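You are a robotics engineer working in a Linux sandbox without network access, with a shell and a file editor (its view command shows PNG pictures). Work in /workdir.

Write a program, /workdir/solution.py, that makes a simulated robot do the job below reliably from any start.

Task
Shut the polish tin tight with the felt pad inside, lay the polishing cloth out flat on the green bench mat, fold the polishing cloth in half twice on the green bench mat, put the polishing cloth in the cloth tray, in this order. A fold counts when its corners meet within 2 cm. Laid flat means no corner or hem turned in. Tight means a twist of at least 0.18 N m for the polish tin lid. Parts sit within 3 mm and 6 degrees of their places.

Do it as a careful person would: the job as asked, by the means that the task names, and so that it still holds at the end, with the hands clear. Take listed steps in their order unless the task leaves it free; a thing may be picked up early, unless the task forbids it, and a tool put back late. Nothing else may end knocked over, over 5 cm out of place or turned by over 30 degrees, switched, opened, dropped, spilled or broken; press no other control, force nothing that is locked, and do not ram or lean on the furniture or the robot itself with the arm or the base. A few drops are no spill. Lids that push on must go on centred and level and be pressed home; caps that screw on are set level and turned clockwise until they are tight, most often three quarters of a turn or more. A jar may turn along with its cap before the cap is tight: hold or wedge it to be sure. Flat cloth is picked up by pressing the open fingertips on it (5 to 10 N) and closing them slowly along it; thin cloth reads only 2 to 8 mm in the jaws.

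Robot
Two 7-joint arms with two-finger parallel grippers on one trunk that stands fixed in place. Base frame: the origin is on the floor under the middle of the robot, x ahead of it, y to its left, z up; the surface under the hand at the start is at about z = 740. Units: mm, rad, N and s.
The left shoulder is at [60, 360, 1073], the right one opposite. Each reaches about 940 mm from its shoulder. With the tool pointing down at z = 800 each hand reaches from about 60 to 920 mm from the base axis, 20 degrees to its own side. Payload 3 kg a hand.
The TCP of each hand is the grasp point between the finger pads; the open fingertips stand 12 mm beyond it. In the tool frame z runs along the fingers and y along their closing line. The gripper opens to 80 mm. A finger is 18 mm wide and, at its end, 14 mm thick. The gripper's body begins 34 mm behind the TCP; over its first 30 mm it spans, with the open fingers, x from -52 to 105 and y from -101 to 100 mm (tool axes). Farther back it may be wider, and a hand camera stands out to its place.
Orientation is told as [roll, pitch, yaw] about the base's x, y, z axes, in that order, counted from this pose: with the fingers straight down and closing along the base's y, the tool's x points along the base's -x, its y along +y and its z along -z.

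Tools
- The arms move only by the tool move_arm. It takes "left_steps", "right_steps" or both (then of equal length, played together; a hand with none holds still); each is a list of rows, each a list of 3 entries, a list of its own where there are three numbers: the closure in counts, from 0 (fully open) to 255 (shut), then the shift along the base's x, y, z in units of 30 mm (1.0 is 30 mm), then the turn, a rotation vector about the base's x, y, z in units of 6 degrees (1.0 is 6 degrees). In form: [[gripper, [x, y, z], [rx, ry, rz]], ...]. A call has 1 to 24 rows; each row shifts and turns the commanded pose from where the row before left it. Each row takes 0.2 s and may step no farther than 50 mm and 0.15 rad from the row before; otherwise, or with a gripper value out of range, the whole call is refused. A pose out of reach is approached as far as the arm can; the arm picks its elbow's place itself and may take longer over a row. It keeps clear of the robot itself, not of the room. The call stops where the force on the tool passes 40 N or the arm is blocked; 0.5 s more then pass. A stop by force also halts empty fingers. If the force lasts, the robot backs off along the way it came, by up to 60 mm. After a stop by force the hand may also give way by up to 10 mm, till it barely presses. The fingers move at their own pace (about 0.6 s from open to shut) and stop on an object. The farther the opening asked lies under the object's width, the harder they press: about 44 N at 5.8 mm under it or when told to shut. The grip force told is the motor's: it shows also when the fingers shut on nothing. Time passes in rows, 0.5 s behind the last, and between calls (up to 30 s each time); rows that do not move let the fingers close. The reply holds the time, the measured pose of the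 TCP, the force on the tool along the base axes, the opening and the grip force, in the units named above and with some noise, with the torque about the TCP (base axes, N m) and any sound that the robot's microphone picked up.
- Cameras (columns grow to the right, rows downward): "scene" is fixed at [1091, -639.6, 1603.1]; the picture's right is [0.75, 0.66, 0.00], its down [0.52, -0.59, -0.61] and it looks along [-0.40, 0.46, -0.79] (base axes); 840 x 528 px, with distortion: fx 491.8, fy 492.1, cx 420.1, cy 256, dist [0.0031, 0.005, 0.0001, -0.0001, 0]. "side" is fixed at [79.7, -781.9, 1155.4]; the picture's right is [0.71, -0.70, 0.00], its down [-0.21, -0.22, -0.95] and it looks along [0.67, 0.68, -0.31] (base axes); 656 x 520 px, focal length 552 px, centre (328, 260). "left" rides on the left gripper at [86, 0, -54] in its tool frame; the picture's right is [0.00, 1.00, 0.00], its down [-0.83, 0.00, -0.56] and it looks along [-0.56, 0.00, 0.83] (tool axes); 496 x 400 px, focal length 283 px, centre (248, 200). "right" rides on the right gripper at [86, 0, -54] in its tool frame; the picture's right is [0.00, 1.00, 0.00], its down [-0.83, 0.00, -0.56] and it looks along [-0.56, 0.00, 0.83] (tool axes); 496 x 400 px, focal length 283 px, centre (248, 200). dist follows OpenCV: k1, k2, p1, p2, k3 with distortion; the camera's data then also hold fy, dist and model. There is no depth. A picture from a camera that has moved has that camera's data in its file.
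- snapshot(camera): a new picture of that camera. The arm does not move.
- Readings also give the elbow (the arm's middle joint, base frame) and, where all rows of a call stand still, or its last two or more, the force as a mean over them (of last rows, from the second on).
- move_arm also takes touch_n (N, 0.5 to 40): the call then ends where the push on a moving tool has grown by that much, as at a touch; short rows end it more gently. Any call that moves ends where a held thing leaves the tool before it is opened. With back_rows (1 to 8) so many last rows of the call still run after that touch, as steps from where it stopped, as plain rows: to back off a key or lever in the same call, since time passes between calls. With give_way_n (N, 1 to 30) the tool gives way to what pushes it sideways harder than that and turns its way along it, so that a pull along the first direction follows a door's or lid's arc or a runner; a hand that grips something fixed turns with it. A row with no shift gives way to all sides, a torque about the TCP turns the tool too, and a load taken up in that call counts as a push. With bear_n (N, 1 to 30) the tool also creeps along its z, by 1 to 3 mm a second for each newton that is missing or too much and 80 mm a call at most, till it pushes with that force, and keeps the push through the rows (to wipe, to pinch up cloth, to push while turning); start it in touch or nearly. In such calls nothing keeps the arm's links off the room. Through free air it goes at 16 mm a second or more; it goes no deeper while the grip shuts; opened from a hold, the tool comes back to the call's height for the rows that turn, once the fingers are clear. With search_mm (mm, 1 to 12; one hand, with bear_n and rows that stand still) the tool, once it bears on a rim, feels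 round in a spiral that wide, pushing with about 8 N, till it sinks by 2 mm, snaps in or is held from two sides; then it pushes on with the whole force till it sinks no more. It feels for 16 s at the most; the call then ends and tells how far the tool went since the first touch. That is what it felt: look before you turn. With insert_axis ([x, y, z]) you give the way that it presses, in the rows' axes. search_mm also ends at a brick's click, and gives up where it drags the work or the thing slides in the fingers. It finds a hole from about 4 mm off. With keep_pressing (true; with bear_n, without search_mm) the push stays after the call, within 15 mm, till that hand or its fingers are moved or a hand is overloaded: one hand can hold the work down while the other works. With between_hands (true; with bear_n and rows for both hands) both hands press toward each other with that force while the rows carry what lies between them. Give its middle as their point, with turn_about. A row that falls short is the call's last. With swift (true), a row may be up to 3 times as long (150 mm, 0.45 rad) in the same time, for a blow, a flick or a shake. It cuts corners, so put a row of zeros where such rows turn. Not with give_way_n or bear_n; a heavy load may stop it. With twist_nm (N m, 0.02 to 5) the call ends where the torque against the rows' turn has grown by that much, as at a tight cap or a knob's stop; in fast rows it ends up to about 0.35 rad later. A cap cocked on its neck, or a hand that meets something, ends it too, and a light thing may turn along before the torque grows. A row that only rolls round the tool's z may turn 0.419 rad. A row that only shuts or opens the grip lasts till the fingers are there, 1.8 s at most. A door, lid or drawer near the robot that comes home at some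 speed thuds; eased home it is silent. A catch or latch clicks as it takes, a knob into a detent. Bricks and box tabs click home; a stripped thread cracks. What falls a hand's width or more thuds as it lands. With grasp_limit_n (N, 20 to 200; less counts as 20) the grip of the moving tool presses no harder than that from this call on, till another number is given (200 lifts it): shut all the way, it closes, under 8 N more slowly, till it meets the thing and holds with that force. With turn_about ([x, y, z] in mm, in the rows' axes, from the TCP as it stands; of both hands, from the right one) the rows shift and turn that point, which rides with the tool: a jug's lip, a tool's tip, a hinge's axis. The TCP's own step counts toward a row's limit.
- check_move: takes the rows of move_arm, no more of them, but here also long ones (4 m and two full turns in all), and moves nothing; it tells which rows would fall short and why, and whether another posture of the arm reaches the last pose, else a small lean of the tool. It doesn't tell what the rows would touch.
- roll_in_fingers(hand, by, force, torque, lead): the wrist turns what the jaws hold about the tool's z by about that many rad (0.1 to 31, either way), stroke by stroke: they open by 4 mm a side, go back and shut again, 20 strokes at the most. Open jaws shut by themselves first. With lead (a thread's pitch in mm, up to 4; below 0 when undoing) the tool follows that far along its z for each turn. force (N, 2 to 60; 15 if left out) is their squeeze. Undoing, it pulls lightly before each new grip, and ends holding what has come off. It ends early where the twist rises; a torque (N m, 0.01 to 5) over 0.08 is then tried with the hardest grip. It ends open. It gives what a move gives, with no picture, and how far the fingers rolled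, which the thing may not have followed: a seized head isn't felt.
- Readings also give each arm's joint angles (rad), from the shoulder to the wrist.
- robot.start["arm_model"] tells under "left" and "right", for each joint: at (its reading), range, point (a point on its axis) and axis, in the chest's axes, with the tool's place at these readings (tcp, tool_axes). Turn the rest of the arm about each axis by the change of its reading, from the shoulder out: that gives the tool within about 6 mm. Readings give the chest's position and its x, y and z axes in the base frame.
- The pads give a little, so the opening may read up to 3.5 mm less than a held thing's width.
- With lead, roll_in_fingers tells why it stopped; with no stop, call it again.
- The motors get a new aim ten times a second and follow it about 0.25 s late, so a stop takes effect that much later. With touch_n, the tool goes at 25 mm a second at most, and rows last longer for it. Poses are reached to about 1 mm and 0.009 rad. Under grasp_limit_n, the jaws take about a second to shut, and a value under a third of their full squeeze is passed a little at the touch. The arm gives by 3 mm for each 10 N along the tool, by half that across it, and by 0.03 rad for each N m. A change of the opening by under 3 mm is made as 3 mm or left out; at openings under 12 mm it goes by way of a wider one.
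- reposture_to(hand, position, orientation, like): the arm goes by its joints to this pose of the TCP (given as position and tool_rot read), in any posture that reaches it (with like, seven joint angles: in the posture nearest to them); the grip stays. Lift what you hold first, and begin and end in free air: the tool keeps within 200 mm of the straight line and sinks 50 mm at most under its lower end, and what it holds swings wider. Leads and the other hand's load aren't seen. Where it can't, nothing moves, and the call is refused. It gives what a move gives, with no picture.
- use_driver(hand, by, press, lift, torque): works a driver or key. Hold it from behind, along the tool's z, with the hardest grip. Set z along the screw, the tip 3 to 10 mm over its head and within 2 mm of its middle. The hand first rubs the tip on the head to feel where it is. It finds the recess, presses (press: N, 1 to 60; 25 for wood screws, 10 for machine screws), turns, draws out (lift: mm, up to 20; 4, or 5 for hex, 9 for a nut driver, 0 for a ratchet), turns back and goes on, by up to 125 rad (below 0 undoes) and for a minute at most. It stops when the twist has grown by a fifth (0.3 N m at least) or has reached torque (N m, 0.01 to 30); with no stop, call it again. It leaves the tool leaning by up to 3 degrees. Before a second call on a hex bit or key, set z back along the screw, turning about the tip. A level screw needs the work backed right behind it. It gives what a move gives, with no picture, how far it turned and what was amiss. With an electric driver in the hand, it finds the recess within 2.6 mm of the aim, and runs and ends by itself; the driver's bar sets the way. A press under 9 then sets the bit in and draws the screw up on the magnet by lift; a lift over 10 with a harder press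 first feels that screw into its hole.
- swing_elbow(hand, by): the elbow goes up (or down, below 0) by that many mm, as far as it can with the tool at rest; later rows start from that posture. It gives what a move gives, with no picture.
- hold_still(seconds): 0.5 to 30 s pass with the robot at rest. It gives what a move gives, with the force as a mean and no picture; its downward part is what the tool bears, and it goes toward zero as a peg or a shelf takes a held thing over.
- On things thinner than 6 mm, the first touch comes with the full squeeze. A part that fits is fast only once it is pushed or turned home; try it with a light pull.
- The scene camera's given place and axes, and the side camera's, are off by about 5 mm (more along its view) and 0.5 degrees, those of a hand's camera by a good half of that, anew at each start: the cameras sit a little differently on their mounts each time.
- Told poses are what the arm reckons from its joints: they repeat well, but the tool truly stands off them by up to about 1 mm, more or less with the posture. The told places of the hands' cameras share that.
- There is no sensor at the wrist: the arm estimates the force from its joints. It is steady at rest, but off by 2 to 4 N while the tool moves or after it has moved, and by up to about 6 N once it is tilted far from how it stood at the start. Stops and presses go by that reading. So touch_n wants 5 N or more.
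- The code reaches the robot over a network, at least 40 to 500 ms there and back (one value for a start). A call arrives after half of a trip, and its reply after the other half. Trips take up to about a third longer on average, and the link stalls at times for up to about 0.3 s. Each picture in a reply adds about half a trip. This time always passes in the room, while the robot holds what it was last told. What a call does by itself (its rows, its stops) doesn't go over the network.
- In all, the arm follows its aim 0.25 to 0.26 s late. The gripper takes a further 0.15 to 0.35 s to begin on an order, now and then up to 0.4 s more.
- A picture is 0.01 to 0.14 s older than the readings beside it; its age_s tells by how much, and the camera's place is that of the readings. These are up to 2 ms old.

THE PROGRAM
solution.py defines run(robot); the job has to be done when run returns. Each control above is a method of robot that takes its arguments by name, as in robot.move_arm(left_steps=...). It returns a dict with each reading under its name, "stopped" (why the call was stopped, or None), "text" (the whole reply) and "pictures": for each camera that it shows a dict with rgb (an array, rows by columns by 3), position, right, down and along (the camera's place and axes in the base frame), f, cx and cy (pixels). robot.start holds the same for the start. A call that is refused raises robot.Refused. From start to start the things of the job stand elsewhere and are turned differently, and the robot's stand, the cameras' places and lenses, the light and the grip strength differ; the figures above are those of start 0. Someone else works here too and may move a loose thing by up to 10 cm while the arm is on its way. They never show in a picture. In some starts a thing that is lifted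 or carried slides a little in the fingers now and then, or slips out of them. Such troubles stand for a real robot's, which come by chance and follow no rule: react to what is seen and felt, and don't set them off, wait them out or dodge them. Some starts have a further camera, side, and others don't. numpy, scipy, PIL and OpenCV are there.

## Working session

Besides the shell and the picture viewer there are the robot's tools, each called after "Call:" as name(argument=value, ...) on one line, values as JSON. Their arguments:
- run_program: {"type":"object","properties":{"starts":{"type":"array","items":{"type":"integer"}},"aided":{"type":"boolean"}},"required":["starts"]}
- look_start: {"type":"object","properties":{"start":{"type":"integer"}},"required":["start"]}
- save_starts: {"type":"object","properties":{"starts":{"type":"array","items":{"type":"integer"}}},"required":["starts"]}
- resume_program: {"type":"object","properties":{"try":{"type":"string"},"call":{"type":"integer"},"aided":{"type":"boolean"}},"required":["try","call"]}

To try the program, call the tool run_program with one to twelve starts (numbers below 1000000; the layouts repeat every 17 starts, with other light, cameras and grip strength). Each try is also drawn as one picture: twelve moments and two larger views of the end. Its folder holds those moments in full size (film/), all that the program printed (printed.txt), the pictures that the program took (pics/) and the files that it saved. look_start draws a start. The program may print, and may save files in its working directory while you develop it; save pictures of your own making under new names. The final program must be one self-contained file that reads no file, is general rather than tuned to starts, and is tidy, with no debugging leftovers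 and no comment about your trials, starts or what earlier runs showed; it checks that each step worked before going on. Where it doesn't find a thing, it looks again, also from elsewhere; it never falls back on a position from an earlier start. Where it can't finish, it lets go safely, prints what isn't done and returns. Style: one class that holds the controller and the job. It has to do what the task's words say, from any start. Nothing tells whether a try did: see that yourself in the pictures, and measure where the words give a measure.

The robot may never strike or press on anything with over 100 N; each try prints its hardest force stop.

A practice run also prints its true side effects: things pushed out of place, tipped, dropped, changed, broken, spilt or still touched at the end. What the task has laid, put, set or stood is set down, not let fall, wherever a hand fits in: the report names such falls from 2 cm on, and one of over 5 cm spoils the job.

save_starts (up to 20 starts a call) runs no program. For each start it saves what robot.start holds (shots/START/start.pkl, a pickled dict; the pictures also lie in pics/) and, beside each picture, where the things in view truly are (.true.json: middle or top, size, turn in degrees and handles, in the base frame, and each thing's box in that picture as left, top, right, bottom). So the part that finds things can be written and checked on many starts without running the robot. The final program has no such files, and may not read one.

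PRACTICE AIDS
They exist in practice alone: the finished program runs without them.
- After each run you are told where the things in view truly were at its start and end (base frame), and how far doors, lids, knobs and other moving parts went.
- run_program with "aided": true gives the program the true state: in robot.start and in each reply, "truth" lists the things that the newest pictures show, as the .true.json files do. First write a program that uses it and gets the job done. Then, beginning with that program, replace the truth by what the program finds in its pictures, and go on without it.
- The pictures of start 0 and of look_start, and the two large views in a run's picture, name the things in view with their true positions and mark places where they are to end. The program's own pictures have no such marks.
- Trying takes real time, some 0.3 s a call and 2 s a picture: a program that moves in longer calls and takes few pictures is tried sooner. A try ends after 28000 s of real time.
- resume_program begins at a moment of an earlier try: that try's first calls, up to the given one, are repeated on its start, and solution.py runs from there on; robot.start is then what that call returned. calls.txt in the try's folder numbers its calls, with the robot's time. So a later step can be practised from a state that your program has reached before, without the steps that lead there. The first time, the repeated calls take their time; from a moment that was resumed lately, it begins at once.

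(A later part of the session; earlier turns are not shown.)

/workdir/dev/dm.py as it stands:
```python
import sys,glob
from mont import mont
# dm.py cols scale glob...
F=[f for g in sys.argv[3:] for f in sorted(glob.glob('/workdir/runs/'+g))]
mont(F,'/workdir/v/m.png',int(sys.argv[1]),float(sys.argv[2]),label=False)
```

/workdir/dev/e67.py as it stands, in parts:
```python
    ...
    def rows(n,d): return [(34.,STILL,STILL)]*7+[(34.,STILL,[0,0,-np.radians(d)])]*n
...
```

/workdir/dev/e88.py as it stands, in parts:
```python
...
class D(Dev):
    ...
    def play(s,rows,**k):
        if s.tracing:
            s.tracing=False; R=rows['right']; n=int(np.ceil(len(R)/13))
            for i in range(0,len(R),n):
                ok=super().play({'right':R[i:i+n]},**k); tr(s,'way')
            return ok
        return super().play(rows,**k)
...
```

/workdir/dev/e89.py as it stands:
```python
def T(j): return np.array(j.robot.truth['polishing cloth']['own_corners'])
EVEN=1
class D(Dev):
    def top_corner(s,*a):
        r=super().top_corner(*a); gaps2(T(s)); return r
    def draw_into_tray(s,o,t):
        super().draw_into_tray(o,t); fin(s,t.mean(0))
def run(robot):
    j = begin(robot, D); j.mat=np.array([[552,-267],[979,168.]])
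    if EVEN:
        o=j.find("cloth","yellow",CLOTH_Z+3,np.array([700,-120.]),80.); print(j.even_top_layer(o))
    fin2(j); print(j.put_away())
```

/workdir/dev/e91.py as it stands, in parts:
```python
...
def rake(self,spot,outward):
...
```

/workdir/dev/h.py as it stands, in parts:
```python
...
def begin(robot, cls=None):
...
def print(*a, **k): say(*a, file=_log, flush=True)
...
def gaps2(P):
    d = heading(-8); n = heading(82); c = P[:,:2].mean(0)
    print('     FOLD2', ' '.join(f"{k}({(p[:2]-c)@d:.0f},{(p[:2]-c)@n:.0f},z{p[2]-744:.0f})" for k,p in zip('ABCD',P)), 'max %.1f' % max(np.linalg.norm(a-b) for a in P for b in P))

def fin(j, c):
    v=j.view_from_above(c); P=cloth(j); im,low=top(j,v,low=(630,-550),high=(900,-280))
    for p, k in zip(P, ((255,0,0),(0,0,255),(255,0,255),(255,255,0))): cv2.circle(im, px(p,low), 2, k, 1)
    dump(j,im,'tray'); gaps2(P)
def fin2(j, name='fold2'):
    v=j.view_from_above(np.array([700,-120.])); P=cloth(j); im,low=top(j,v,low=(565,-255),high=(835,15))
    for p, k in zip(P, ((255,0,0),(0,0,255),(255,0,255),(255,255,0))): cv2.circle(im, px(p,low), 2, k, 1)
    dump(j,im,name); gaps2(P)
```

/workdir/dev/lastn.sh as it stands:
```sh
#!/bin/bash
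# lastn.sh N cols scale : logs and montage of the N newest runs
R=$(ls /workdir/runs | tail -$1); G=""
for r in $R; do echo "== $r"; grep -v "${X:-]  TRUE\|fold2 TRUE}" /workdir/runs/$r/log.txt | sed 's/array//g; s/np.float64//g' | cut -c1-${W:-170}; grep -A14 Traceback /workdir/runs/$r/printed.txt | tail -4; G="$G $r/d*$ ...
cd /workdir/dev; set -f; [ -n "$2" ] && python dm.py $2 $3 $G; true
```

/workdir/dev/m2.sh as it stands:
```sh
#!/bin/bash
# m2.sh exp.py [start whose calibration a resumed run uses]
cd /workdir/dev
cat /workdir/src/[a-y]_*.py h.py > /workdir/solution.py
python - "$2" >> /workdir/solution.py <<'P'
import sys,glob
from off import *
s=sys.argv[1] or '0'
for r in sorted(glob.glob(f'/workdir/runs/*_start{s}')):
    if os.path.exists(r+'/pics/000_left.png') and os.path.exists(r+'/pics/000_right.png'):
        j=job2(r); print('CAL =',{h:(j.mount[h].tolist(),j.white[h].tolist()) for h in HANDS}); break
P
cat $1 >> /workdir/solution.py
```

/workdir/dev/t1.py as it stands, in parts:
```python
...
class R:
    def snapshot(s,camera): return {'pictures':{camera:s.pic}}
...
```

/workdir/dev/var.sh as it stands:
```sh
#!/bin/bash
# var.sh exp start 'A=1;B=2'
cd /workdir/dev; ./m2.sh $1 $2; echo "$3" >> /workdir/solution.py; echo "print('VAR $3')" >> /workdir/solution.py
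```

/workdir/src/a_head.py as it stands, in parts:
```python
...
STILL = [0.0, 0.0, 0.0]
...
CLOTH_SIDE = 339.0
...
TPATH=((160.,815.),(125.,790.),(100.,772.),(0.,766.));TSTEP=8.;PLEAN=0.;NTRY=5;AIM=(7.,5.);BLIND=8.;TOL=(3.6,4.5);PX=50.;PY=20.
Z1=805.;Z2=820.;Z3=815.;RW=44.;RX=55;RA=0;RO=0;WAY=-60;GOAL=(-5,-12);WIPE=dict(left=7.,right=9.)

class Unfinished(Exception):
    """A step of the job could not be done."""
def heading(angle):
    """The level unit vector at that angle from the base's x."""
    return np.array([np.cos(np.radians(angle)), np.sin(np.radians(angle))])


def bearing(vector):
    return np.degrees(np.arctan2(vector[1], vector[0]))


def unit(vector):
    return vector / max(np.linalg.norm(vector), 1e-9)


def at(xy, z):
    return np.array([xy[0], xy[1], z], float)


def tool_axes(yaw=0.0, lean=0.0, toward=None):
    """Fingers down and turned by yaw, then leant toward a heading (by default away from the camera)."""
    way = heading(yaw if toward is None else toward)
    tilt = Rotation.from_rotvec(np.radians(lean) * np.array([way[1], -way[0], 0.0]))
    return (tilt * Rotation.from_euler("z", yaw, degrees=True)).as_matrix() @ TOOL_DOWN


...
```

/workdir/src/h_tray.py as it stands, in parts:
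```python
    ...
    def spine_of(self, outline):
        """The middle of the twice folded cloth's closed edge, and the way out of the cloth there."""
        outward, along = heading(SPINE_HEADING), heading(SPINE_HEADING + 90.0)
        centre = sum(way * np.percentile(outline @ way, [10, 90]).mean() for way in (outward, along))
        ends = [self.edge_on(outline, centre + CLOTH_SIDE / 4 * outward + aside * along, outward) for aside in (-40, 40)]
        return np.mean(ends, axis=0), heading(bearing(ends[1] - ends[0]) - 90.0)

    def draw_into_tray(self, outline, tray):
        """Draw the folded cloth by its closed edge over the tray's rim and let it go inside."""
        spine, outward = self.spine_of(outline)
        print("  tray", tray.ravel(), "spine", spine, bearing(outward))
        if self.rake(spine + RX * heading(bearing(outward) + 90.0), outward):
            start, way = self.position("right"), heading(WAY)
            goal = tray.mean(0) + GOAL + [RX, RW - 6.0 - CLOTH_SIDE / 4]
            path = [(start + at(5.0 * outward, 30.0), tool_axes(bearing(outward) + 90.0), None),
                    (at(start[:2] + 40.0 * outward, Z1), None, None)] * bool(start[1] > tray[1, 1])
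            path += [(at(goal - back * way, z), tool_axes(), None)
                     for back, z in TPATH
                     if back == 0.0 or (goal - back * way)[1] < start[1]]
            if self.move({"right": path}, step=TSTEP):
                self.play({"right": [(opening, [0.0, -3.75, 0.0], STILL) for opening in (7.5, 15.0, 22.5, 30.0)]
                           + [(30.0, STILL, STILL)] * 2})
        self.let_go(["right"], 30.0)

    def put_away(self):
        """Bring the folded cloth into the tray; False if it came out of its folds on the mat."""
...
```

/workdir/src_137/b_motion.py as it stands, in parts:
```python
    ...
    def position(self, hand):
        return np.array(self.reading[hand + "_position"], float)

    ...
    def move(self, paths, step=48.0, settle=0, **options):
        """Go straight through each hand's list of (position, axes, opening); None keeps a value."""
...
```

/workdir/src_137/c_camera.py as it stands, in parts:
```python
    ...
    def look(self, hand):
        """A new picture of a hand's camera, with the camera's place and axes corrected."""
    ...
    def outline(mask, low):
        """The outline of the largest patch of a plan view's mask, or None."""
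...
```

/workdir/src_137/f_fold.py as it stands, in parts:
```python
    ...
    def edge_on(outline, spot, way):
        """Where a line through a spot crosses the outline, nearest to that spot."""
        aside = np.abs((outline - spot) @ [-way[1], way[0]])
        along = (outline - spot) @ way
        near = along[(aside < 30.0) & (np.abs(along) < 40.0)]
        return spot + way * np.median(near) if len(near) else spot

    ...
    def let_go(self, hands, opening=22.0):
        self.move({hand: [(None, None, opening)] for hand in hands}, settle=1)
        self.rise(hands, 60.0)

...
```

```bash
cd /workdir; X='rect\|VAR' dev/lastn.sh 1 6 0.8 | sed 's/,z[0-9]*//g; s/ *FOLD2//' | cut -c1-150
```

```text
== 147_start103
{'RW': 34, 'RX': 55}
 A(-6,3) B(-3,-6) C(4,-1) D(5,4) max 12.2
  raked 9.8 [ 744.  -190.5  760.4]
z815
 A(-4,-3) B(-5,-2) C(4,0) D(6,5) max 13.6
z860
 A(-4,-4) B(-5,-3) C(4,1) D(5,5) max 13.2
end
 A(-5,-3) B(-5,-3) C(5,0) D(5,6) max 13.2
{'RW': 44, 'RF': 16.0, 'RT': 2.0}
 A(-5,-3) B(-5,-3) C(5,0) D(5,6) max 13.2
  raked 5.5 [ 755.7 -198.4  759.7]
z815
 A(-3,-10) B(-6,-1) C(2,3) D(7,8) max 20.9
z860
 A(-2,-9) B(-6,-2) C(2,3) D(6,8) max 19.4
end
 A(-3,-8) B(-5,-3) C(3,3) D(5,8) max 18.1
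{'RF': 8.0, 'RT': 5.0, 'RX': 70}
 A(-3,-8) B(-5,-3) C(3,3) D(5,8) max 18.1
  raked 3.5 [ 777.1 -222.3  759.3]
z815
 A(-3,-6) B(-7,-3) C(2,3) D(8,6) max 17.7
z860
 A(-2,-7) B(-7,-4) C(2,3) D(7,7) max 17.7
end
 A(-2,-6) B(-7,-4) C(2,2) D(6,8) max 18.3
{'MODE': 'diag'}
 A(-2,-6) B(-7,-4) C(2,2) D(6,8) max 18.3
  raked 2.7 [ 788.1 -246.6  759.3]
z815
 A(-1,-7) B(-8,-3) C(2,3) D(7,7) max 19.0
z860
 A(0,-8) B(-8,-4) C(2,3) D(6,8) max 18.3
end
 A(0,-7) B(-8,-3) C(2,3) D(6,8) max 17.7
{'MODE': 'crease', 'RX': 50}
 A(0,-7) B(-8,-3) C(2,3) D(6,8) max 17.7
  raked 7.4 [ 774.3 -257.8  764.6]
z815
 A(-2,-9) B(-8,-1) C(2,3) D(7,7) max 17.8
z860
 A(-4,-7) B(-5,-5) C(3,4) D(6,8) max 18.4
end
 A(-6,-7) B(-5,-2) C(4,3) D(7,7) max 19.2
{'MODE': 'spine', 'RX': 55}
 A(-6,-7) B(-5,-2) C(4,3) D(7,7) max 19.2
  [78] stop=stopped in row 3 (right hand): the force on the tool passed  ('r', [823.1, -284.9, 784.1], [-2.2, 1.0, 3.8], 44.1) stops so far: 1, the ha
  raked 0.0 [ 827.  -267.   782.7]
z815
 A(-8,-7) B(-2,-5) C(4,5) D(5,8) max 19.9
z860
 A(-8,-7) B(-2,-5) C(4,5) D(5,8) max 19.9
end
 A(-8,-7) B(-2,-5) C(4,5) D(5,8) max 19.9
```

View /workdir/v/m.png

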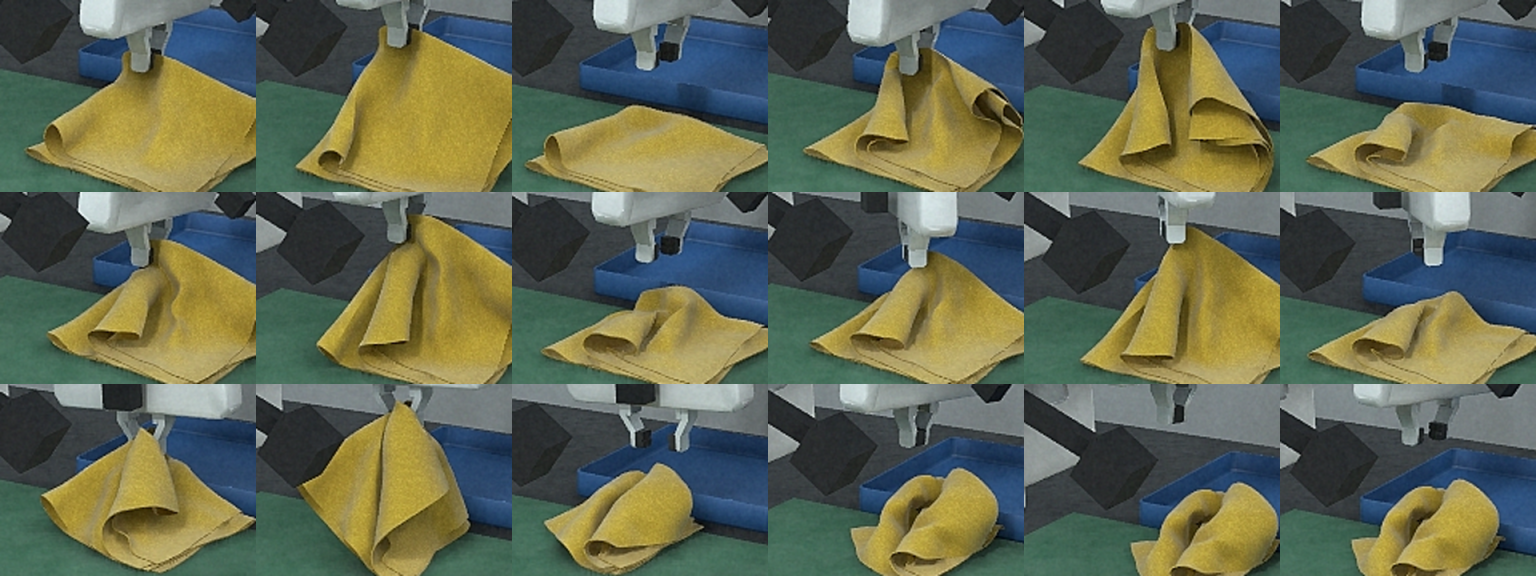

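```bash
cd /workdir/dev; cat > e92.py <<'E'
def T(j): return np.array(j.robot.truth['polishing cloth']['own_corners'])
DIAG=0.;YAW=0.
class D(Dev):
    def draw_into_tray(self, outline, tray):
        spine, outward = self.spine_of(outline); al=heading(bearing(outward)+90.); centre=spine-85*outward
        if DIAG:
            out=heading(bearing(outward)+DIAG); d=unit(outward+al); spot=outline[(outline@d).argmax()].astype(float); spot=spot+out*((outline-spot)@out)[np.abs((outline-spot)@[-out[1],out[0]])<9].max()
        else: out=outward; spot=self.edge_on(outline,spine+RX*al,outward)
        if self.rake(spot, out):
            start, way = self.position("right"), heading(WAY); rel=np.array([(start[:2]-centre)@al,-(start[:2]-centre)@outward]); print('rel',rel)
            goal = tray.mean(0) + GOAL + rel
            path = [(start + at(5.0 * outward, 30.0), tool_axes(bearing(out) + 90.0), None), (at(start[:2] + 40.0 * outward, Z1), None, None)]
            path += [(at(goal - back * way, z), tool_axes(DIAG+YAW), None) for back, z in TPATH]
            if self.move({"right": path}, step=TSTEP):
                self.play({"right": [(opening, at(3.75*heading(DIAG+YAW-90),0), STILL) for opening in (7.5, 15.0, 22.5, 30.0)] + [(30.0, STILL, STILL)] * 2})
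        self.let_go(["right"], 30.0); fin(self,tray.mean(0)); raise Unfinished('end')
def run(robot):
    j = begin(robot, D); j.mat=np.array([[552,-267],[979,168.]]); fin2(j)
    try: j.put_away()
    except Unfinished: pass
E
./var.sh e92.py 103 'RW=34;RX=68'
```

```text
(no output)
```

Call:
resume_program(try="145_start103", call=203, aided=true)

```text
start 103: the program ran to its end; ended at 398 s after 17 calls; force stops 0; side effects: none; picture: runs/148_start103/film.png
truly, at the start (base frame, mm): polish tin middle [687.0, 235.0, 760.0], turned -112.0 degrees; felt pad middle [807.0, 321.0, 746.0], turned -122.0 degrees; polish tin lid middle [805.0, 237.0, 746.0], turned -76.0 degrees; polishing cloth middle [765.0, -29.0, 759.0], its own corners [[660.0, 30.0, 745.0], [696.0, -147.0, 745.0], [853.0, -96.0, 745.0], [822.0, 88.0, 745.0]], 33% lying open; green bench mat top [765.0, -50.0, 744.0], turned -90.0 degrees; cloth tray top [765.0, -415.0, 744.0], turned -90.0 degrees; cloth tray middle [765.0, -415.0, 755.0], turned -90.0 degrees
truly, at the end (base frame, mm): polish tin middle [702.0, 229.0, 760.0], turned 174.0 degrees; polish tin lid middle [702.0, 229.0, 776.0], turned -158.0 degrees; polishing cloth middle [769.0, -427.0, 749.0], its own corners [[692.0, -343.0, 750.0], [695.0, -336.0, 746.0], [706.0, -336.0, 747.0], [707.0, -334.0, 748.0]], 26% lying open; green bench mat top [765.0, -50.0, 744.0], turned -90.0 degrees; cloth tray top [766.0, -420.0, 744.0], turned -91.0 degrees; cloth tray middle [766.0, -420.0, 755.0], turned -91.0 degrees
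```

```bash
cd /workdir/dev; ./var.sh e92.py 103 'RW=44;DIAG=45.'
```

```text
(no output)
```

Call:
resume_program(try="145_start103", call=203, aided=true)

```text
start 103: the program ran to its end; ended at 404 s after 17 calls; force stops 0; side effects: none; picture: runs/149_start103/film.png
truly, at the start (base frame, mm): polish tin middle [687.0, 235.0, 760.0], turned -112.0 degrees; felt pad middle [807.0, 321.0, 746.0], turned -122.0 degrees; polish tin lid middle [805.0, 237.0, 746.0], turned -76.0 degrees; polishing cloth middle [765.0, -29.0, 759.0], its own corners [[660.0, 30.0, 745.0], [696.0, -147.0, 745.0], [853.0, -96.0, 745.0], [822.0, 88.0, 745.0]], 33% lying open; green bench mat top [765.0, -50.0, 744.0], turned -90.0 degrees; cloth tray top [765.0, -415.0, 744.0], turned -90.0 degrees; cloth tray middle [765.0, -415.0, 755.0], turned -90.0 degrees
truly, at the end (base frame, mm): polish tin middle [702.0, 229.0, 760.0], turned 174.0 degrees; polish tin lid middle [702.0, 229.0, 776.0], turned -158.0 degrees; polishing cloth middle [777.0, -406.0, 749.0], its own corners [[728.0, -308.0, 750.0], [715.0, -306.0, 747.0], [728.0, -305.0, 747.0], [733.0, -302.0, 749.0]], 27% lying open; green bench mat top [765.0, -50.0, 744.0], turned -90.0 degrees; cloth tray top [765.0, -415.0, 744.0], turned -90.0 degrees; cloth tray middle [765.0, -415.0, 755.0], turned -90.0 degrees
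```

```bash
cd /workdir/dev; ./var.sh e92.py 103 'RW=26;RX=55'
```

```text
(no output)
```

Call:
resume_program(try="145_start103", call=203, aided=true)

```text
start 103: the program ran to its end; ended at 399 s after 17 calls; force stops 0; side effects: none; picture: runs/150_start103/film.png
truly, at the start (base frame, mm): polish tin middle [687.0, 235.0, 760.0], turned -112.0 degrees; felt pad middle [807.0, 321.0, 746.0], turned -122.0 degrees; polish tin lid middle [805.0, 237.0, 746.0], turned -76.0 degrees; polishing cloth middle [765.0, -29.0, 759.0], its own corners [[660.0, 30.0, 745.0], [696.0, -147.0, 745.0], [853.0, -96.0, 745.0], [822.0, 88.0, 745.0]], 33% lying open; green bench mat top [765.0, -50.0, 744.0], turned -90.0 degrees; cloth tray top [765.0, -415.0, 744.0], turned -90.0 degrees; cloth tray middle [765.0, -415.0, 755.0], turned -90.0 degrees
truly, at the end (base frame, mm): polish tin middle [702.0, 229.0, 760.0], turned 174.0 degrees; polish tin lid middle [702.0, 229.0, 776.0], turned -158.0 degrees; polishing cloth middle [780.0, -427.0, 749.0], its own corners [[711.0, -335.0, 750.0], [713.0, -333.0, 745.0], [722.0, -334.0, 747.0], [723.0, -331.0, 748.0]], 26% lying open; green bench mat top [765.0, -50.0, 744.0], turned -90.0 degrees; cloth tray top [767.0, -427.0, 744.0], turned -91.0 degrees; cloth tray middle [767.0, -427.0, 755.0], turned -91.0 degrees
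```

```bash
cd /workdir; X='rect\|TRUE' dev/lastn.sh 3 6 1 | sed 's/,z[0-9]*//g; s/ *FOLD2//' | cut -c1-150
```

```text
== 148_start103
VAR RW=34;RX=68
 A(-6,3) B(-3,-6) C(4,-1) D(5,4) max 12.2
  raked 9.0 [ 756.3 -189.9  759.5]
rel [ 68.1 -62.8]
 A(-7,-7) B(-5,1) C(6,2) D(6,4) max 17.6
== 149_start103
VAR RW=44;DIAG=45.
 A(-6,3) B(-3,-6) C(4,-1) D(5,4) max 12.2
  raked 7.8 [ 745.7 -185.8  759.1]
rel [ 57.2 -58.2]
 A(2,-2) B(-11,-2) C(2,1) D(6,4) max 18.5
== 150_start103
VAR RW=26;RX=55
 A(-6,3) B(-3,-6) C(4,-1) D(5,4) max 12.2
  raked 2.3 [ 744.  -198.5  760. ]
rel [ 56.  -70.8]
 A(-6,-3) B(-4,-0) C(5,-0) D(5,3) max 12.8
```

View /workdir/v/m.png

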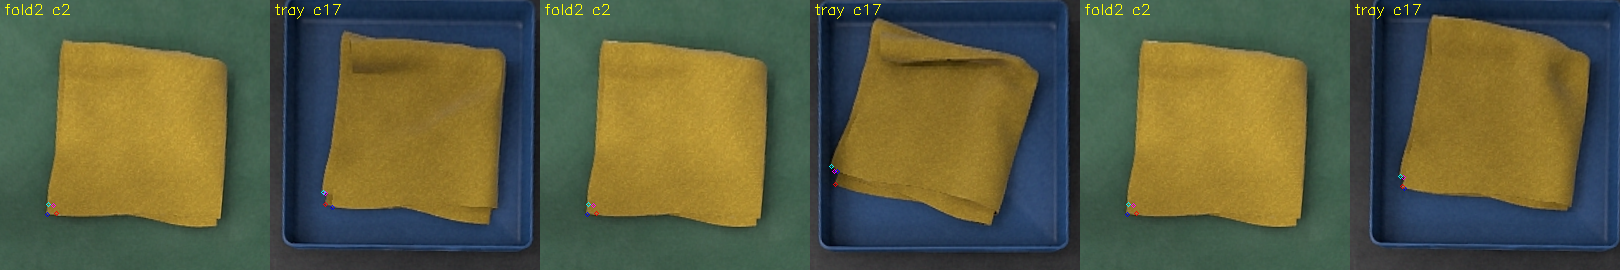

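```bash
cd /workdir; sed -n '/FOLD2/,$p' runs/145_start95/log.txt | head -12 | cut -c1-170; python - <<'E'
s=open('src/h_tray.py').read()
s=s.replace("""                self.play({"right": [(opening, [0.0, -3.75, 0.0], STILL) for opening in (7.5, 15.0, 22.5, 30.0)]
                           + [(30.0, STILL, STILL)] * 2})
        self.let_go(["right"], 30.0)""","""                self.play({"right": [(opening, [0.0, -2.0, 0.0], STILL) for opening in (14.0, 20.0)]})
        self.let_go(["right"], 20.0)""")
s=s.replace("if self.rake(spine + RX * heading(bearing(outward) + 90.0), outward):","if self.rake(self.edge_on(outline, spine + RX * heading(bearing(outward) + 90.0), outward), outward):")
s=s.replace("tool_axes(), None)\n                     for back","tool_axes(YAW), None)\n                     for back")
open('src/h_tray.py','w').write(s)
s=open('src/a_head.py').read()
s=s.replace("RW=44.","RW=26.;YAW=4.").replace("GOAL=(-5,-12)","GOAL=(-10,-12)")
open('src/a_head.py','w').write(s)
E
cd dev; ./var.sh e89.py 98 'EVEN=0'
```

```text
     FOLD2 A(-3,4,z6) B(-2,-8,z1) C(5,-1,z3) D(1,5,z4) max 13.3
  rect [173.4 179.6] 1.01
  tray [ 649. -533.  885. -297.] spine [ 688.2 -217.8] -93.48753245090757
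  raked 7.7 [ 745.6 -190.8  761.8]
  [222 t=425.5]  TRUE (734,-309,6) (720,-309,2) (734,-309,3) (740,-305,4) open 0.27 top 783.0
     FOLD2 A(2,-1,z6) B(-12,-3,z2) C(2,-1,z3) D(8,4,z4) max 20.5
  rect [177.5 189.7] 1.02
  tray [ 648. -534.  885. -298.] spine [ 780.5 -491.1] -102.06450089452892
  raked 3.2 [ 841.7 -470.4  759. ]
  [240 t=454.0]  TRUE (746,-305,6) (728,-302,2) (741,-305,3) (753,-304,5) open 0.27 top 780.0
     FOLD2 A(4,-0,z6) B(-14,0,z2) C(-1,-1,z3) D(11,2,z5) max 25.3
  rect [177.1 195.9] 1.01
```

Call:
resume_program(try="145_start98", call=215, aided=true)

```text
start 98: the program ran to its end; ended at 433 s after 23 calls; force stops 0; side effects: none; picture: runs/151_start98/film.png
truly, at the start (base frame, mm): polish tin middle [729.0, 239.0, 760.0], turned -95.0 degrees; felt pad middle [846.0, 340.0, 746.0], turned -59.0 degrees; polish tin lid middle [824.0, 233.0, 746.0], turned -81.0 degrees; polishing cloth middle [765.0, -29.0, 759.0], its own corners [[660.0, 30.0, 745.0], [696.0, -147.0, 745.0], [853.0, -96.0, 745.0], [822.0, 88.0, 745.0]], 33% lying open; green bench mat top [765.0, -50.0, 744.0], turned -90.0 degrees; cloth tray top [765.0, -415.0, 744.0], turned -90.0 degrees; cloth tray middle [765.0, -415.0, 755.0], turned -90.0 degrees
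truly, at the end (base frame, mm): polish tin middle [752.0, 236.0, 760.0], turned -109.0 degrees; felt pad middle [753.0, 235.0, 773.0], turned -72.0 degrees; polish tin lid middle [752.0, 236.0, 776.0], turned -100.0 degrees; polishing cloth middle [775.0, -407.0, 749.0], its own corners [[712.0, -323.0, 751.0], [717.0, -311.0, 746.0], [730.0, -304.0, 747.0], [731.0, -301.0, 748.0]], 28% lying open; green bench mat top [765.0, -50.0, 744.0], turned -90.0 degrees; cloth tray top [765.0, -415.0, 744.0], turned -90.0 degrees; cloth tray middle [765.0, -415.0, 755.0], turned -90.0 degrees
```

```bash
cd /workdir/dev; ./var.sh e89.py 102 'EVEN=0'
```

```text
(no output)
```

Call:
resume_program(try="145_start102", call=176, aided=true)

```text
start 102: the program crashed; ended at 447 s after 70 calls; force stops 0; side effects: none; picture: runs/152_start102/film.png
truly, at the start (base frame, mm): polish tin middle [674.0, 251.0, 760.0], turned -78.0 degrees; felt pad middle [795.0, 379.0, 746.0], turned -65.0 degrees; polish tin lid middle [816.0, 240.0, 746.0], turned -101.0 degrees; polishing cloth middle [765.0, -29.0, 759.0], its own corners [[660.0, 30.0, 745.0], [696.0, -147.0, 745.0], [853.0, -96.0, 745.0], [822.0, 88.0, 745.0]], 33% lying open; green bench mat top [765.0, -50.0, 744.0], turned -90.0 degrees; cloth tray top [765.0, -415.0, 744.0], turned -90.0 degrees; cloth tray middle [765.0, -415.0, 755.0], turned -90.0 degrees
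truly, at the end (base frame, mm): polish tin middle [681.0, 244.0, 760.0], turned -93.0 degrees; felt pad middle [682.0, 242.0, 773.0], turned -81.0 degrees; polish tin lid middle [681.0, 244.0, 776.0], turned -122.0 degrees; polishing cloth middle [697.0, -128.0, 748.0], its own corners [[614.0, -42.0, 750.0], [626.0, -44.0, 745.0], [630.0, -39.0, 746.0], [626.0, -39.0, 748.0]], 28% lying open; green bench mat top [765.0, -50.0, 744.0], turned -90.0 degrees; cloth tray top [765.0, -415.0, 744.0], turned -90.0 degrees; cloth tray middle [765.0, -415.0, 755.0], turned -90.0 degrees
Traceback (most recent call last):
  File "solution.py", line 1120, in run
    fin2(j); print(j.put_away())
                   ~~~~~~~~~~^^
  File "solution.py", line 963, in put_away
    raise Unfinished("the cloth does not lie inside the tray")
<run_path>.Unfinished: the cloth does not lie inside the tray
```

```bash
cd /workdir/dev; ./var.sh e89.py 82 'EVEN=0'
```

```text
(no output)
```

Call:
resume_program(try="137_start82", call=186, aided=true)

```text
start 82: the program ran to its end; ended at 364 s after 23 calls; force stops 0; side effects: none; picture: runs/153_start82/film.png
truly, at the start (base frame, mm): polish tin middle [645.0, 238.0, 760.0], turned -65.0 degrees; felt pad middle [679.0, 353.0, 746.0], turned -54.0 degrees; polish tin lid middle [832.0, 255.0, 746.0], turned -79.0 degrees; polishing cloth middle [765.0, -29.0, 759.0], its own corners [[660.0, 30.0, 745.0], [696.0, -147.0, 745.0], [853.0, -96.0, 745.0], [822.0, 88.0, 745.0]], 33% lying open; green bench mat top [765.0, -50.0, 744.0], turned -90.0 degrees; cloth tray top [765.0, -415.0, 744.0], turned -90.0 degrees; cloth tray middle [765.0, -415.0, 755.0], turned -90.0 degrees
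truly, at the end (base frame, mm): polish tin middle [661.0, 236.0, 760.0], turned -89.0 degrees; felt pad middle [661.0, 236.0, 773.0], turned -78.0 degrees; polish tin lid middle [661.0, 236.0, 776.0], turned -115.0 degrees; polishing cloth middle [771.0, -411.0, 749.0], its own corners [[693.0, -330.0, 750.0], [712.0, -313.0, 746.0], [718.0, -313.0, 747.0], [713.0, -311.0, 748.0]], 28% lying open; green bench mat top [765.0, -50.0, 744.0], turned -90.0 degrees; cloth tray top [765.0, -415.0, 744.0], turned -90.0 degrees; cloth tray middle [765.0, -415.0, 755.0], turned -90.0 degrees
```

```bash
cd /workdir/dev; ./var.sh e89.py 91 'EVEN=0'
```

```text
(no output)
```

Call:
resume_program(try="137_start91", call=203, aided=true)

```text
start 91: the program ran to its end; ended at 417 s after 23 calls; force stops 0; side effects: none; picture: runs/154_start91/film.png
truly, at the start (base frame, mm): polish tin middle [665.0, 236.0, 760.0], turned -109.0 degrees; felt pad middle [769.0, 316.0, 746.0], turned -82.0 degrees; polish tin lid middle [804.0, 225.0, 746.0], turned -89.0 degrees; polishing cloth middle [765.0, -29.0, 759.0], its own corners [[660.0, 30.0, 745.0], [696.0, -147.0, 745.0], [853.0, -96.0, 745.0], [822.0, 88.0, 745.0]], 33% lying open; green bench mat top [765.0, -50.0, 744.0], turned -90.0 degrees; cloth tray top [765.0, -415.0, 744.0], turned -90.0 degrees; cloth tray middle [765.0, -415.0, 755.0], turned -90.0 degrees
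truly, at the end (base frame, mm): polish tin middle [677.0, 230.0, 760.0], turned -119.0 degrees; polish tin lid middle [677.0, 230.0, 776.0], turned -106.0 degrees; polishing cloth middle [751.0, -419.0, 749.0], its own corners [[667.0, -335.0, 751.0], [669.0, -338.0, 746.0], [682.0, -332.0, 747.0], [683.0, -331.0, 748.0]], 27% lying open; green bench mat top [765.0, -50.0, 744.0], turned -90.0 degrees; cloth tray top [765.0, -415.0, 744.0], turned -90.0 degrees; cloth tray middle [765.0, -415.0, 755.0], turned -90.0 degrees
```

```bash
cd /workdir; X='rect\|TRUE\|VAR\|tray ' dev/lastn.sh 4 8 0.7 | sed 's/,z[0-9]*//g; s/ *FOLD2//' | cut -c1-150
```

```text
== 151_start98
 A(-6,3) B(-2,-9) C(5,1) D(4,5) max 15.6
  raked 2.3 [ 742.8 -204.6  758.9]
 A(-9,-15) B(-5,-2) C(7,7) D(7,10) max 29.2
True
== 152_start102
 A(-11,-1) B(3,-4) C(7,2) D(1,2) max 18.4
  raked 0.0 [ 740.3 -203.4  759.2]
 A(-11,-1) B(3,-4) C(7,2) D(1,2) max 18.4
  raked 0.0 [ 740.7 -203.5  759.3]
 A(-10,-1) B(3,-3) C(6,2) D(1,2) max 17.5
  raked 0.0 [ 742.2 -202.7  759.3]
 A(-11,-2) B(3,-3) C(7,2) D(1,3) max 18.5
  raked 0.0 [ 741.1 -203.6  759.5]
 A(-10,-2) B(2,-3) C(6,3) D(2,2) max 16.6
  raked 0.0 [ 741.4 -203.7  759.1]
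 A(-10,-2) B(2,-3) C(6,3) D(2,2) max 16.8
                   ~~~~~~~~~~^^
  File "solution.py", line 963, in put_away
    raise Unfinished("the cloth does not lie inside the tray")
<run_path>.Unfinished: the cloth does not lie inside the tray
== 153_start82
 A(-10,1) B(4,-2) C(7,-0) D(-1,1) max 17.9
  raked 2.9 [ 735.9 -209.7  759.5]
 A(-14,-15) B(2,4) C(8,5) D(3,6) max 30.4
True
== 154_start91
 A(-9,2) B(-6,-5) C(8,0) D(6,3) max 16.8
  raked 2.2 [ 741.9 -206.6  758.9]
 A(-8,-2) B(-6,-5) C(6,3) D(7,4) max 16.8
True
```

View /workdir/v/m.png

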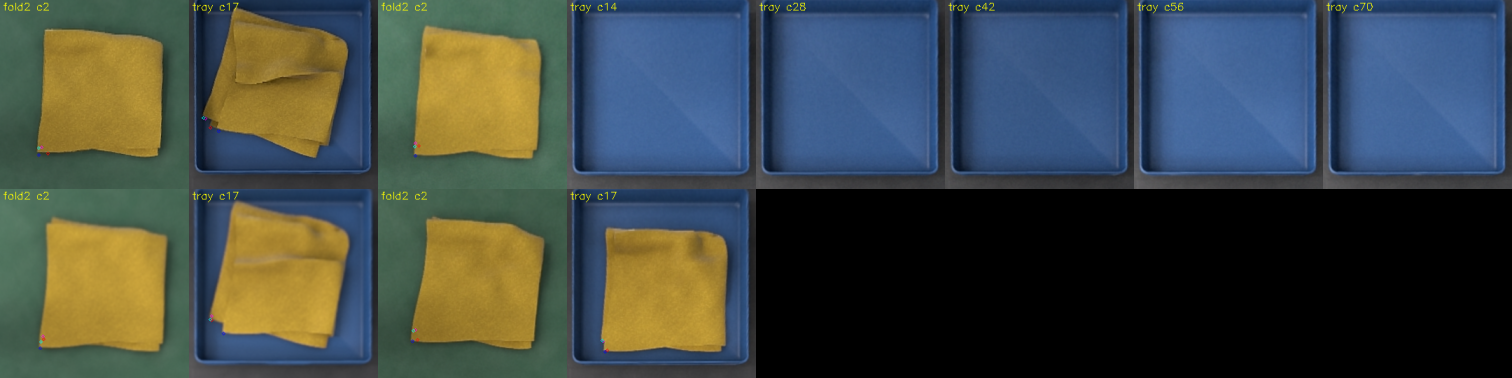

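```bash
cd /workdir/dev; cat > e93.py <<'E'
def T(j): return np.array(j.robot.truth['polishing cloth']['own_corners'])
TRACE=0; RX=0.; RW=36.; ZH=802.; TRAIL=0.; GY=-14.; GX=0.
def tr(j,name,dy=40):
    p=j.robot.snapshot(camera='side')['pictures']['side']; pos=j.position('right')+[0,dy,0]; pos[2]=(pos[2]+744)/2; s=np.array([p['right'],p['down'],p['along']])@(pos-p['position']); u,v=(np.array([p['cx'],p['cy']])+p['f']*s[:2]/s[2]).astype(int)
    cv2.imwrite(f'd{j.robot.n:03d}_{name}.png',cv2.resize(p['rgb'][max(v-60,0):v+60,u-90:u+90,::-1],(360,240),interpolation=cv2.INTER_CUBIC)); print(np.round(j.position('right')),end=''); gaps2(T(j))
class D(Dev):
    def draw_into_tray(self, outline, tray):
        global RW
        spine, outward = self.spine_of(outline); al=heading(bearing(outward)+90.)
        if not self.rake(self.edge_on(outline,spine+RX*al,outward), outward):
            RW+=8; self.let_go(['right'],20.); return
        start = self.position("right"); goal = tray.mean(0) + [RX+GX, GY+RW-6-CLOTH_SIDE/4]; rim=tray[1,1]
        ax=tool_axes(0,TRAIL,90.)
        path = [(start + at(5.0 * outward, 22.0), tool_axes(bearing(outward) + 90.0), None)]
        path += [(at(p,z),a,None) for p,z,a in (((start[0]*.6+goal[0]*.4,start[1]-40),ZH-5,ax),((goal[0],rim+10),ZH,ax),((goal[0],rim-45),ZH,ax),((goal[0],rim-90),772.,ax),(goal,766.,tool_axes()))]
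        if TRACE:
            for w in path: self.move({'right':[w]},step=TSTEP); tr(self,'w')
        else: self.move({"right": path}, step=TSTEP)
        self.play({"right": [(opening, [0.0, -2.5, 0.0], STILL) for opening in (14.0, 19., 24.0)]})
        self.let_go(["right"], 24.0); fin(self,tray.mean(0)); raise Unfinished('end')
def run(robot):
    j = begin(robot, D); j.mat=np.array([[552,-267],[979,168.]]); j.look('right'); gaps2(T(j))
    try: j.put_away()
    except Unfinished: pass
E
./var.sh e93.py 103 'TRACE=1'
```

```text
(no output)
```

Call:
resume_program(try="145_start103", call=203, aided=true)

```text
start 103: the program ran to its end; ended at 399 s after 26 calls; force stops 0; side effects: none; picture: runs/155_start103/film.png
truly, at the start (base frame, mm): polish tin middle [687.0, 235.0, 760.0], turned -112.0 degrees; felt pad middle [807.0, 321.0, 746.0], turned -122.0 degrees; polish tin lid middle [805.0, 237.0, 746.0], turned -76.0 degrees; polishing cloth middle [765.0, -29.0, 759.0], its own corners [[660.0, 30.0, 745.0], [696.0, -147.0, 745.0], [853.0, -96.0, 745.0], [822.0, 88.0, 745.0]], 33% lying open; green bench mat top [765.0, -50.0, 744.0], turned -90.0 degrees; cloth tray top [765.0, -415.0, 744.0], turned -90.0 degrees; cloth tray middle [765.0, -415.0, 755.0], turned -90.0 degrees
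truly, at the end (base frame, mm): polish tin middle [702.0, 229.0, 760.0], turned 174.0 degrees; polish tin lid middle [702.0, 229.0, 776.0], turned -158.0 degrees; polishing cloth middle [755.0, -424.0, 749.0], its own corners [[660.0, -350.0, 750.0], [671.0, -352.0, 746.0], [676.0, -349.0, 746.0], [673.0, -347.0, 748.0]], 26% lying open; green bench mat top [765.0, -50.0, 744.0], turned -90.0 degrees; cloth tray top [765.0, -415.0, 744.0], turned -90.0 degrees; cloth tray middle [765.0, -415.0, 755.0], turned -90.0 degrees
```

```bash
cd /workdir/dev; ./var.sh e93.py 98 'X=1'
```

```text
(no output)
```

Call:
resume_program(try="145_start98", call=215, aided=true)

```text
start 98: the program ran to its end; ended at 429 s after 16 calls; force stops 0; side effects: none; picture: runs/156_start98/film.png
truly, at the start (base frame, mm): polish tin middle [729.0, 239.0, 760.0], turned -95.0 degrees; felt pad middle [846.0, 340.0, 746.0], turned -59.0 degrees; polish tin lid middle [824.0, 233.0, 746.0], turned -81.0 degrees; polishing cloth middle [765.0, -29.0, 759.0], its own corners [[660.0, 30.0, 745.0], [696.0, -147.0, 745.0], [853.0, -96.0, 745.0], [822.0, 88.0, 745.0]], 33% lying open; green bench mat top [765.0, -50.0, 744.0], turned -90.0 degrees; cloth tray top [765.0, -415.0, 744.0], turned -90.0 degrees; cloth tray middle [765.0, -415.0, 755.0], turned -90.0 degrees
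truly, at the end (base frame, mm): polish tin middle [752.0, 236.0, 760.0], turned -109.0 degrees; polish tin lid middle [752.0, 236.0, 776.0], turned -100.0 degrees; polishing cloth middle [756.0, -406.0, 749.0], its own corners [[652.0, -347.0, 747.0], [675.0, -334.0, 745.0], [681.0, -323.0, 747.0], [679.0, -322.0, 748.0]], 28% lying open; green bench mat top [765.0, -50.0, 744.0], turned -90.0 degrees; cloth tray top [765.0, -415.0, 744.0], turned -90.0 degrees; cloth tray middle [765.0, -415.0, 755.0], turned -90.0 degrees
```

```bash
cd /workdir; X='rect\|TRUE\|VAR\|tray ' dev/lastn.sh 2 4 1 | sed 's/,z[0-9]*//g; s/ *FOLD2//' | cut -c1-150
```

```text
== 155_start103
 A(-6,3) B(-3,-6) C(4,-1) D(5,4) max 12.2
  raked 5.5 [ 689.8 -187.1  767.1]
[ 688. -190.  784.]
 A(-8,0) B(-1,-5) C(5,0) D(4,4) max 13.7
[ 719. -227.  797.]
 A(-8,-2) B(-1,-4) C(5,1) D(4,6) max 13.6
[ 764. -288.  802.]
 A(-8,-3) B(-0,-5) C(5,2) D(3,6) max 14.0
[ 763. -344.  802.]
 A(-8,-1) B(-1,-5) C(5,1) D(4,5) max 13.6
[ 764. -389.  773.]
 A(-11,5) B(1,-4-2) C(7,-2) D(3,1) max 24.4
[ 763. -484.  768.]
 A(-10,-2) B(1,-2) C(6,1) D(3,3) max 16.5
 A(-10,-2) B(1,-2) C(6,1) D(3,3) max 16.5
== 156_start98
 A(-6,3) B(-2,-9) C(5,1) D(4,5) max 15.6
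  raked 1.9 [ 689.5 -191.6  761.5]
 A(-17,-18) B(4,-2) C(8,10) D(6,10) max 37.6
```

View /workdir/v/m.png

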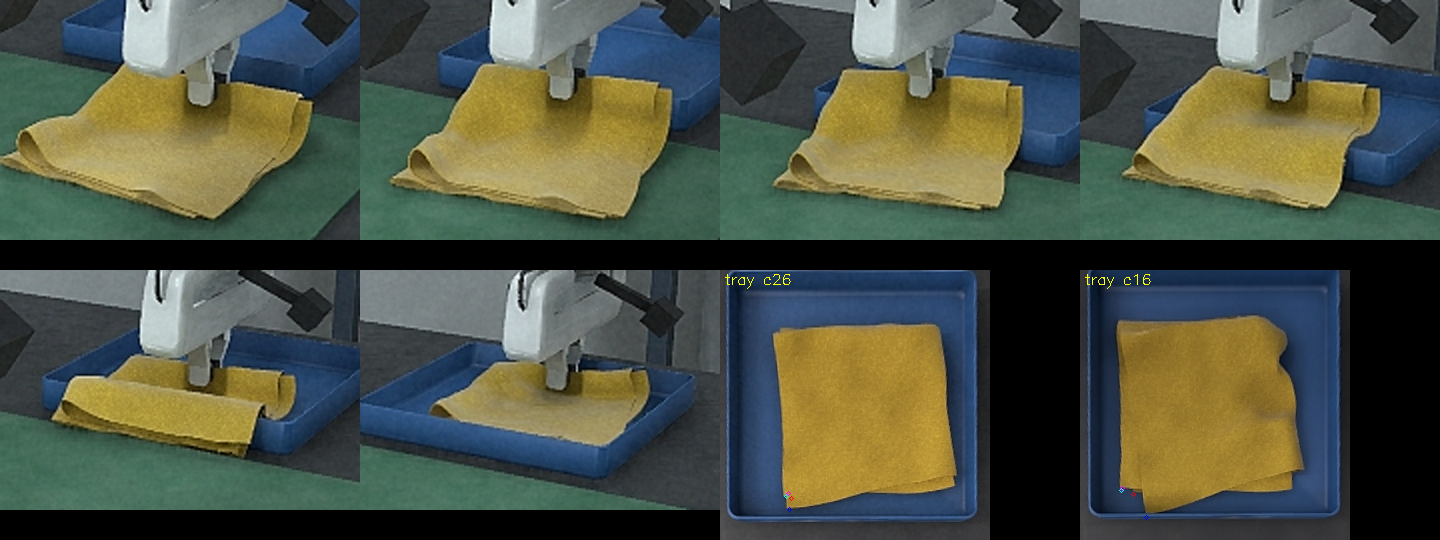

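```bash
cd /workdir/dev; cat >> e93.py <<'E'
_play=D.play
def play(s,rows,**k):
    R=rows.get('right',[])
    if TRACE==2 and len(R)>30:
        cuts=[0]+[int(len(R)*f) for f in (.1,.35,.55,.66,.72,.76,.8,.84,.88,.93)]+[len(R)]
        for a,b in zip(cuts,cuts[1:]): ok=_play(s,{'right':R[a:b]},**k); tr(s,'way',60)
        return ok
    return _play(s,rows,**k)
D.play=play
E
sed -i 's/if TRACE:/if TRACE==1:/' e93.py; ./var.sh e93.py 98 'TRACE=2'
```

```text
(no output)
```

Call:
resume_program(try="145_start98", call=215, aided=true)

```text
start 98: the program ran to its end; ended at 436 s after 36 calls; force stops 0; side effects: none; picture: runs/157_start98/film.png
truly, at the start (base frame, mm): polish tin middle [729.0, 239.0, 760.0], turned -95.0 degrees; felt pad middle [846.0, 340.0, 746.0], turned -59.0 degrees; polish tin lid middle [824.0, 233.0, 746.0], turned -81.0 degrees; polishing cloth middle [765.0, -29.0, 759.0], its own corners [[660.0, 30.0, 745.0], [696.0, -147.0, 745.0], [853.0, -96.0, 745.0], [822.0, 88.0, 745.0]], 33% lying open; green bench mat top [765.0, -50.0, 744.0], turned -90.0 degrees; cloth tray top [765.0, -415.0, 744.0], turned -90.0 degrees; cloth tray middle [765.0, -415.0, 755.0], turned -90.0 degrees
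truly, at the end (base frame, mm): polish tin middle [752.0, 236.0, 760.0], turned -109.0 degrees; polish tin lid middle [752.0, 236.0, 776.0], turned -100.0 degrees; polishing cloth middle [756.0, -407.0, 749.0], its own corners [[652.0, -348.0, 748.0], [674.0, -336.0, 745.0], [679.0, -325.0, 747.0], [677.0, -324.0, 748.0]], 28% lying open; green bench mat top [765.0, -50.0, 744.0], turned -90.0 degrees; cloth tray top [765.0, -415.0, 744.0], turned -90.0 degrees; cloth tray middle [765.0, -415.0, 755.0], turned -90.0 degrees
```

```bash
cd /workdir; X='rect\|TRUE\|VAR\|tray ' dev/lastn.sh 1 4 1 | sed 's/ *FOLD2//' | paste - - | cut -c1-150
```

```text
== 157_start98	 A(-6,3,z6) B(-2,-9,z1) C(5,1,z3) D(4,5,z4) max 15.6
  raked 1.9 [ 689.4 -190.5  762.3]	[ 692. -201.  782.]
 A(-14,-10,z6) B(-0,-6,z1) C(7,6,z2) D(7,10,z4) max 28.1	[ 747. -266.  796.]
 A(-9,-16,z5) B(1,-4,z1) C(5,9,z2) D(3,12,z4) max 30.5	[ 766. -328.  799.]
 A(-9,-17,z1) B(1,-3,z1) C(5,8,z3) D(3,12,z4) max 31.5	[ 765. -370.  781.]
 A(-12,-18,z4) B(1,-3,z1) C(7,9,z2) D(4,11,z4) max 33.3	[ 766. -382.  773.]
 A(-13,-15,z16) B(2,-3,z1) C(7,8,z1) D(4,10,z2) max 33.5	[ 765. -396.  767.]
 A(-14,-11,z29) B(3,-6,z1) C(6,8,z3) D(4,9,z5) max 38.2	[ 766. -412.  767.]
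 A(-15,-19,z35) B(4,1,z23) C(7,9,z20) D(4,10,z22) max 38.4	[ 765. -426.  766.]
 A(-13,-20,z36) B(3,0,z34) C(6,10,z41) D(4,10,z43) max 35.8	[ 766. -440.  765.]
 A(-14,-11,z22) B(2,3,z14) C(7,5,z30) D(5,3,z33) max 27.6	[ 765. -456.  764.]
 A(-17,-15,z8) B(3,1,z1) C(8,7,z14) D(6,7,z18) max 33.6	[ 766. -486.  763.]
 A(-16,-18,z4) B(4,-2,z1) C(8,10,z3) D(5,10,z4) max 36.9	 A(-16,-17,z4) B(4,-2,z1) C(7,9,z3) D(5,10,z4) max 35.5
```

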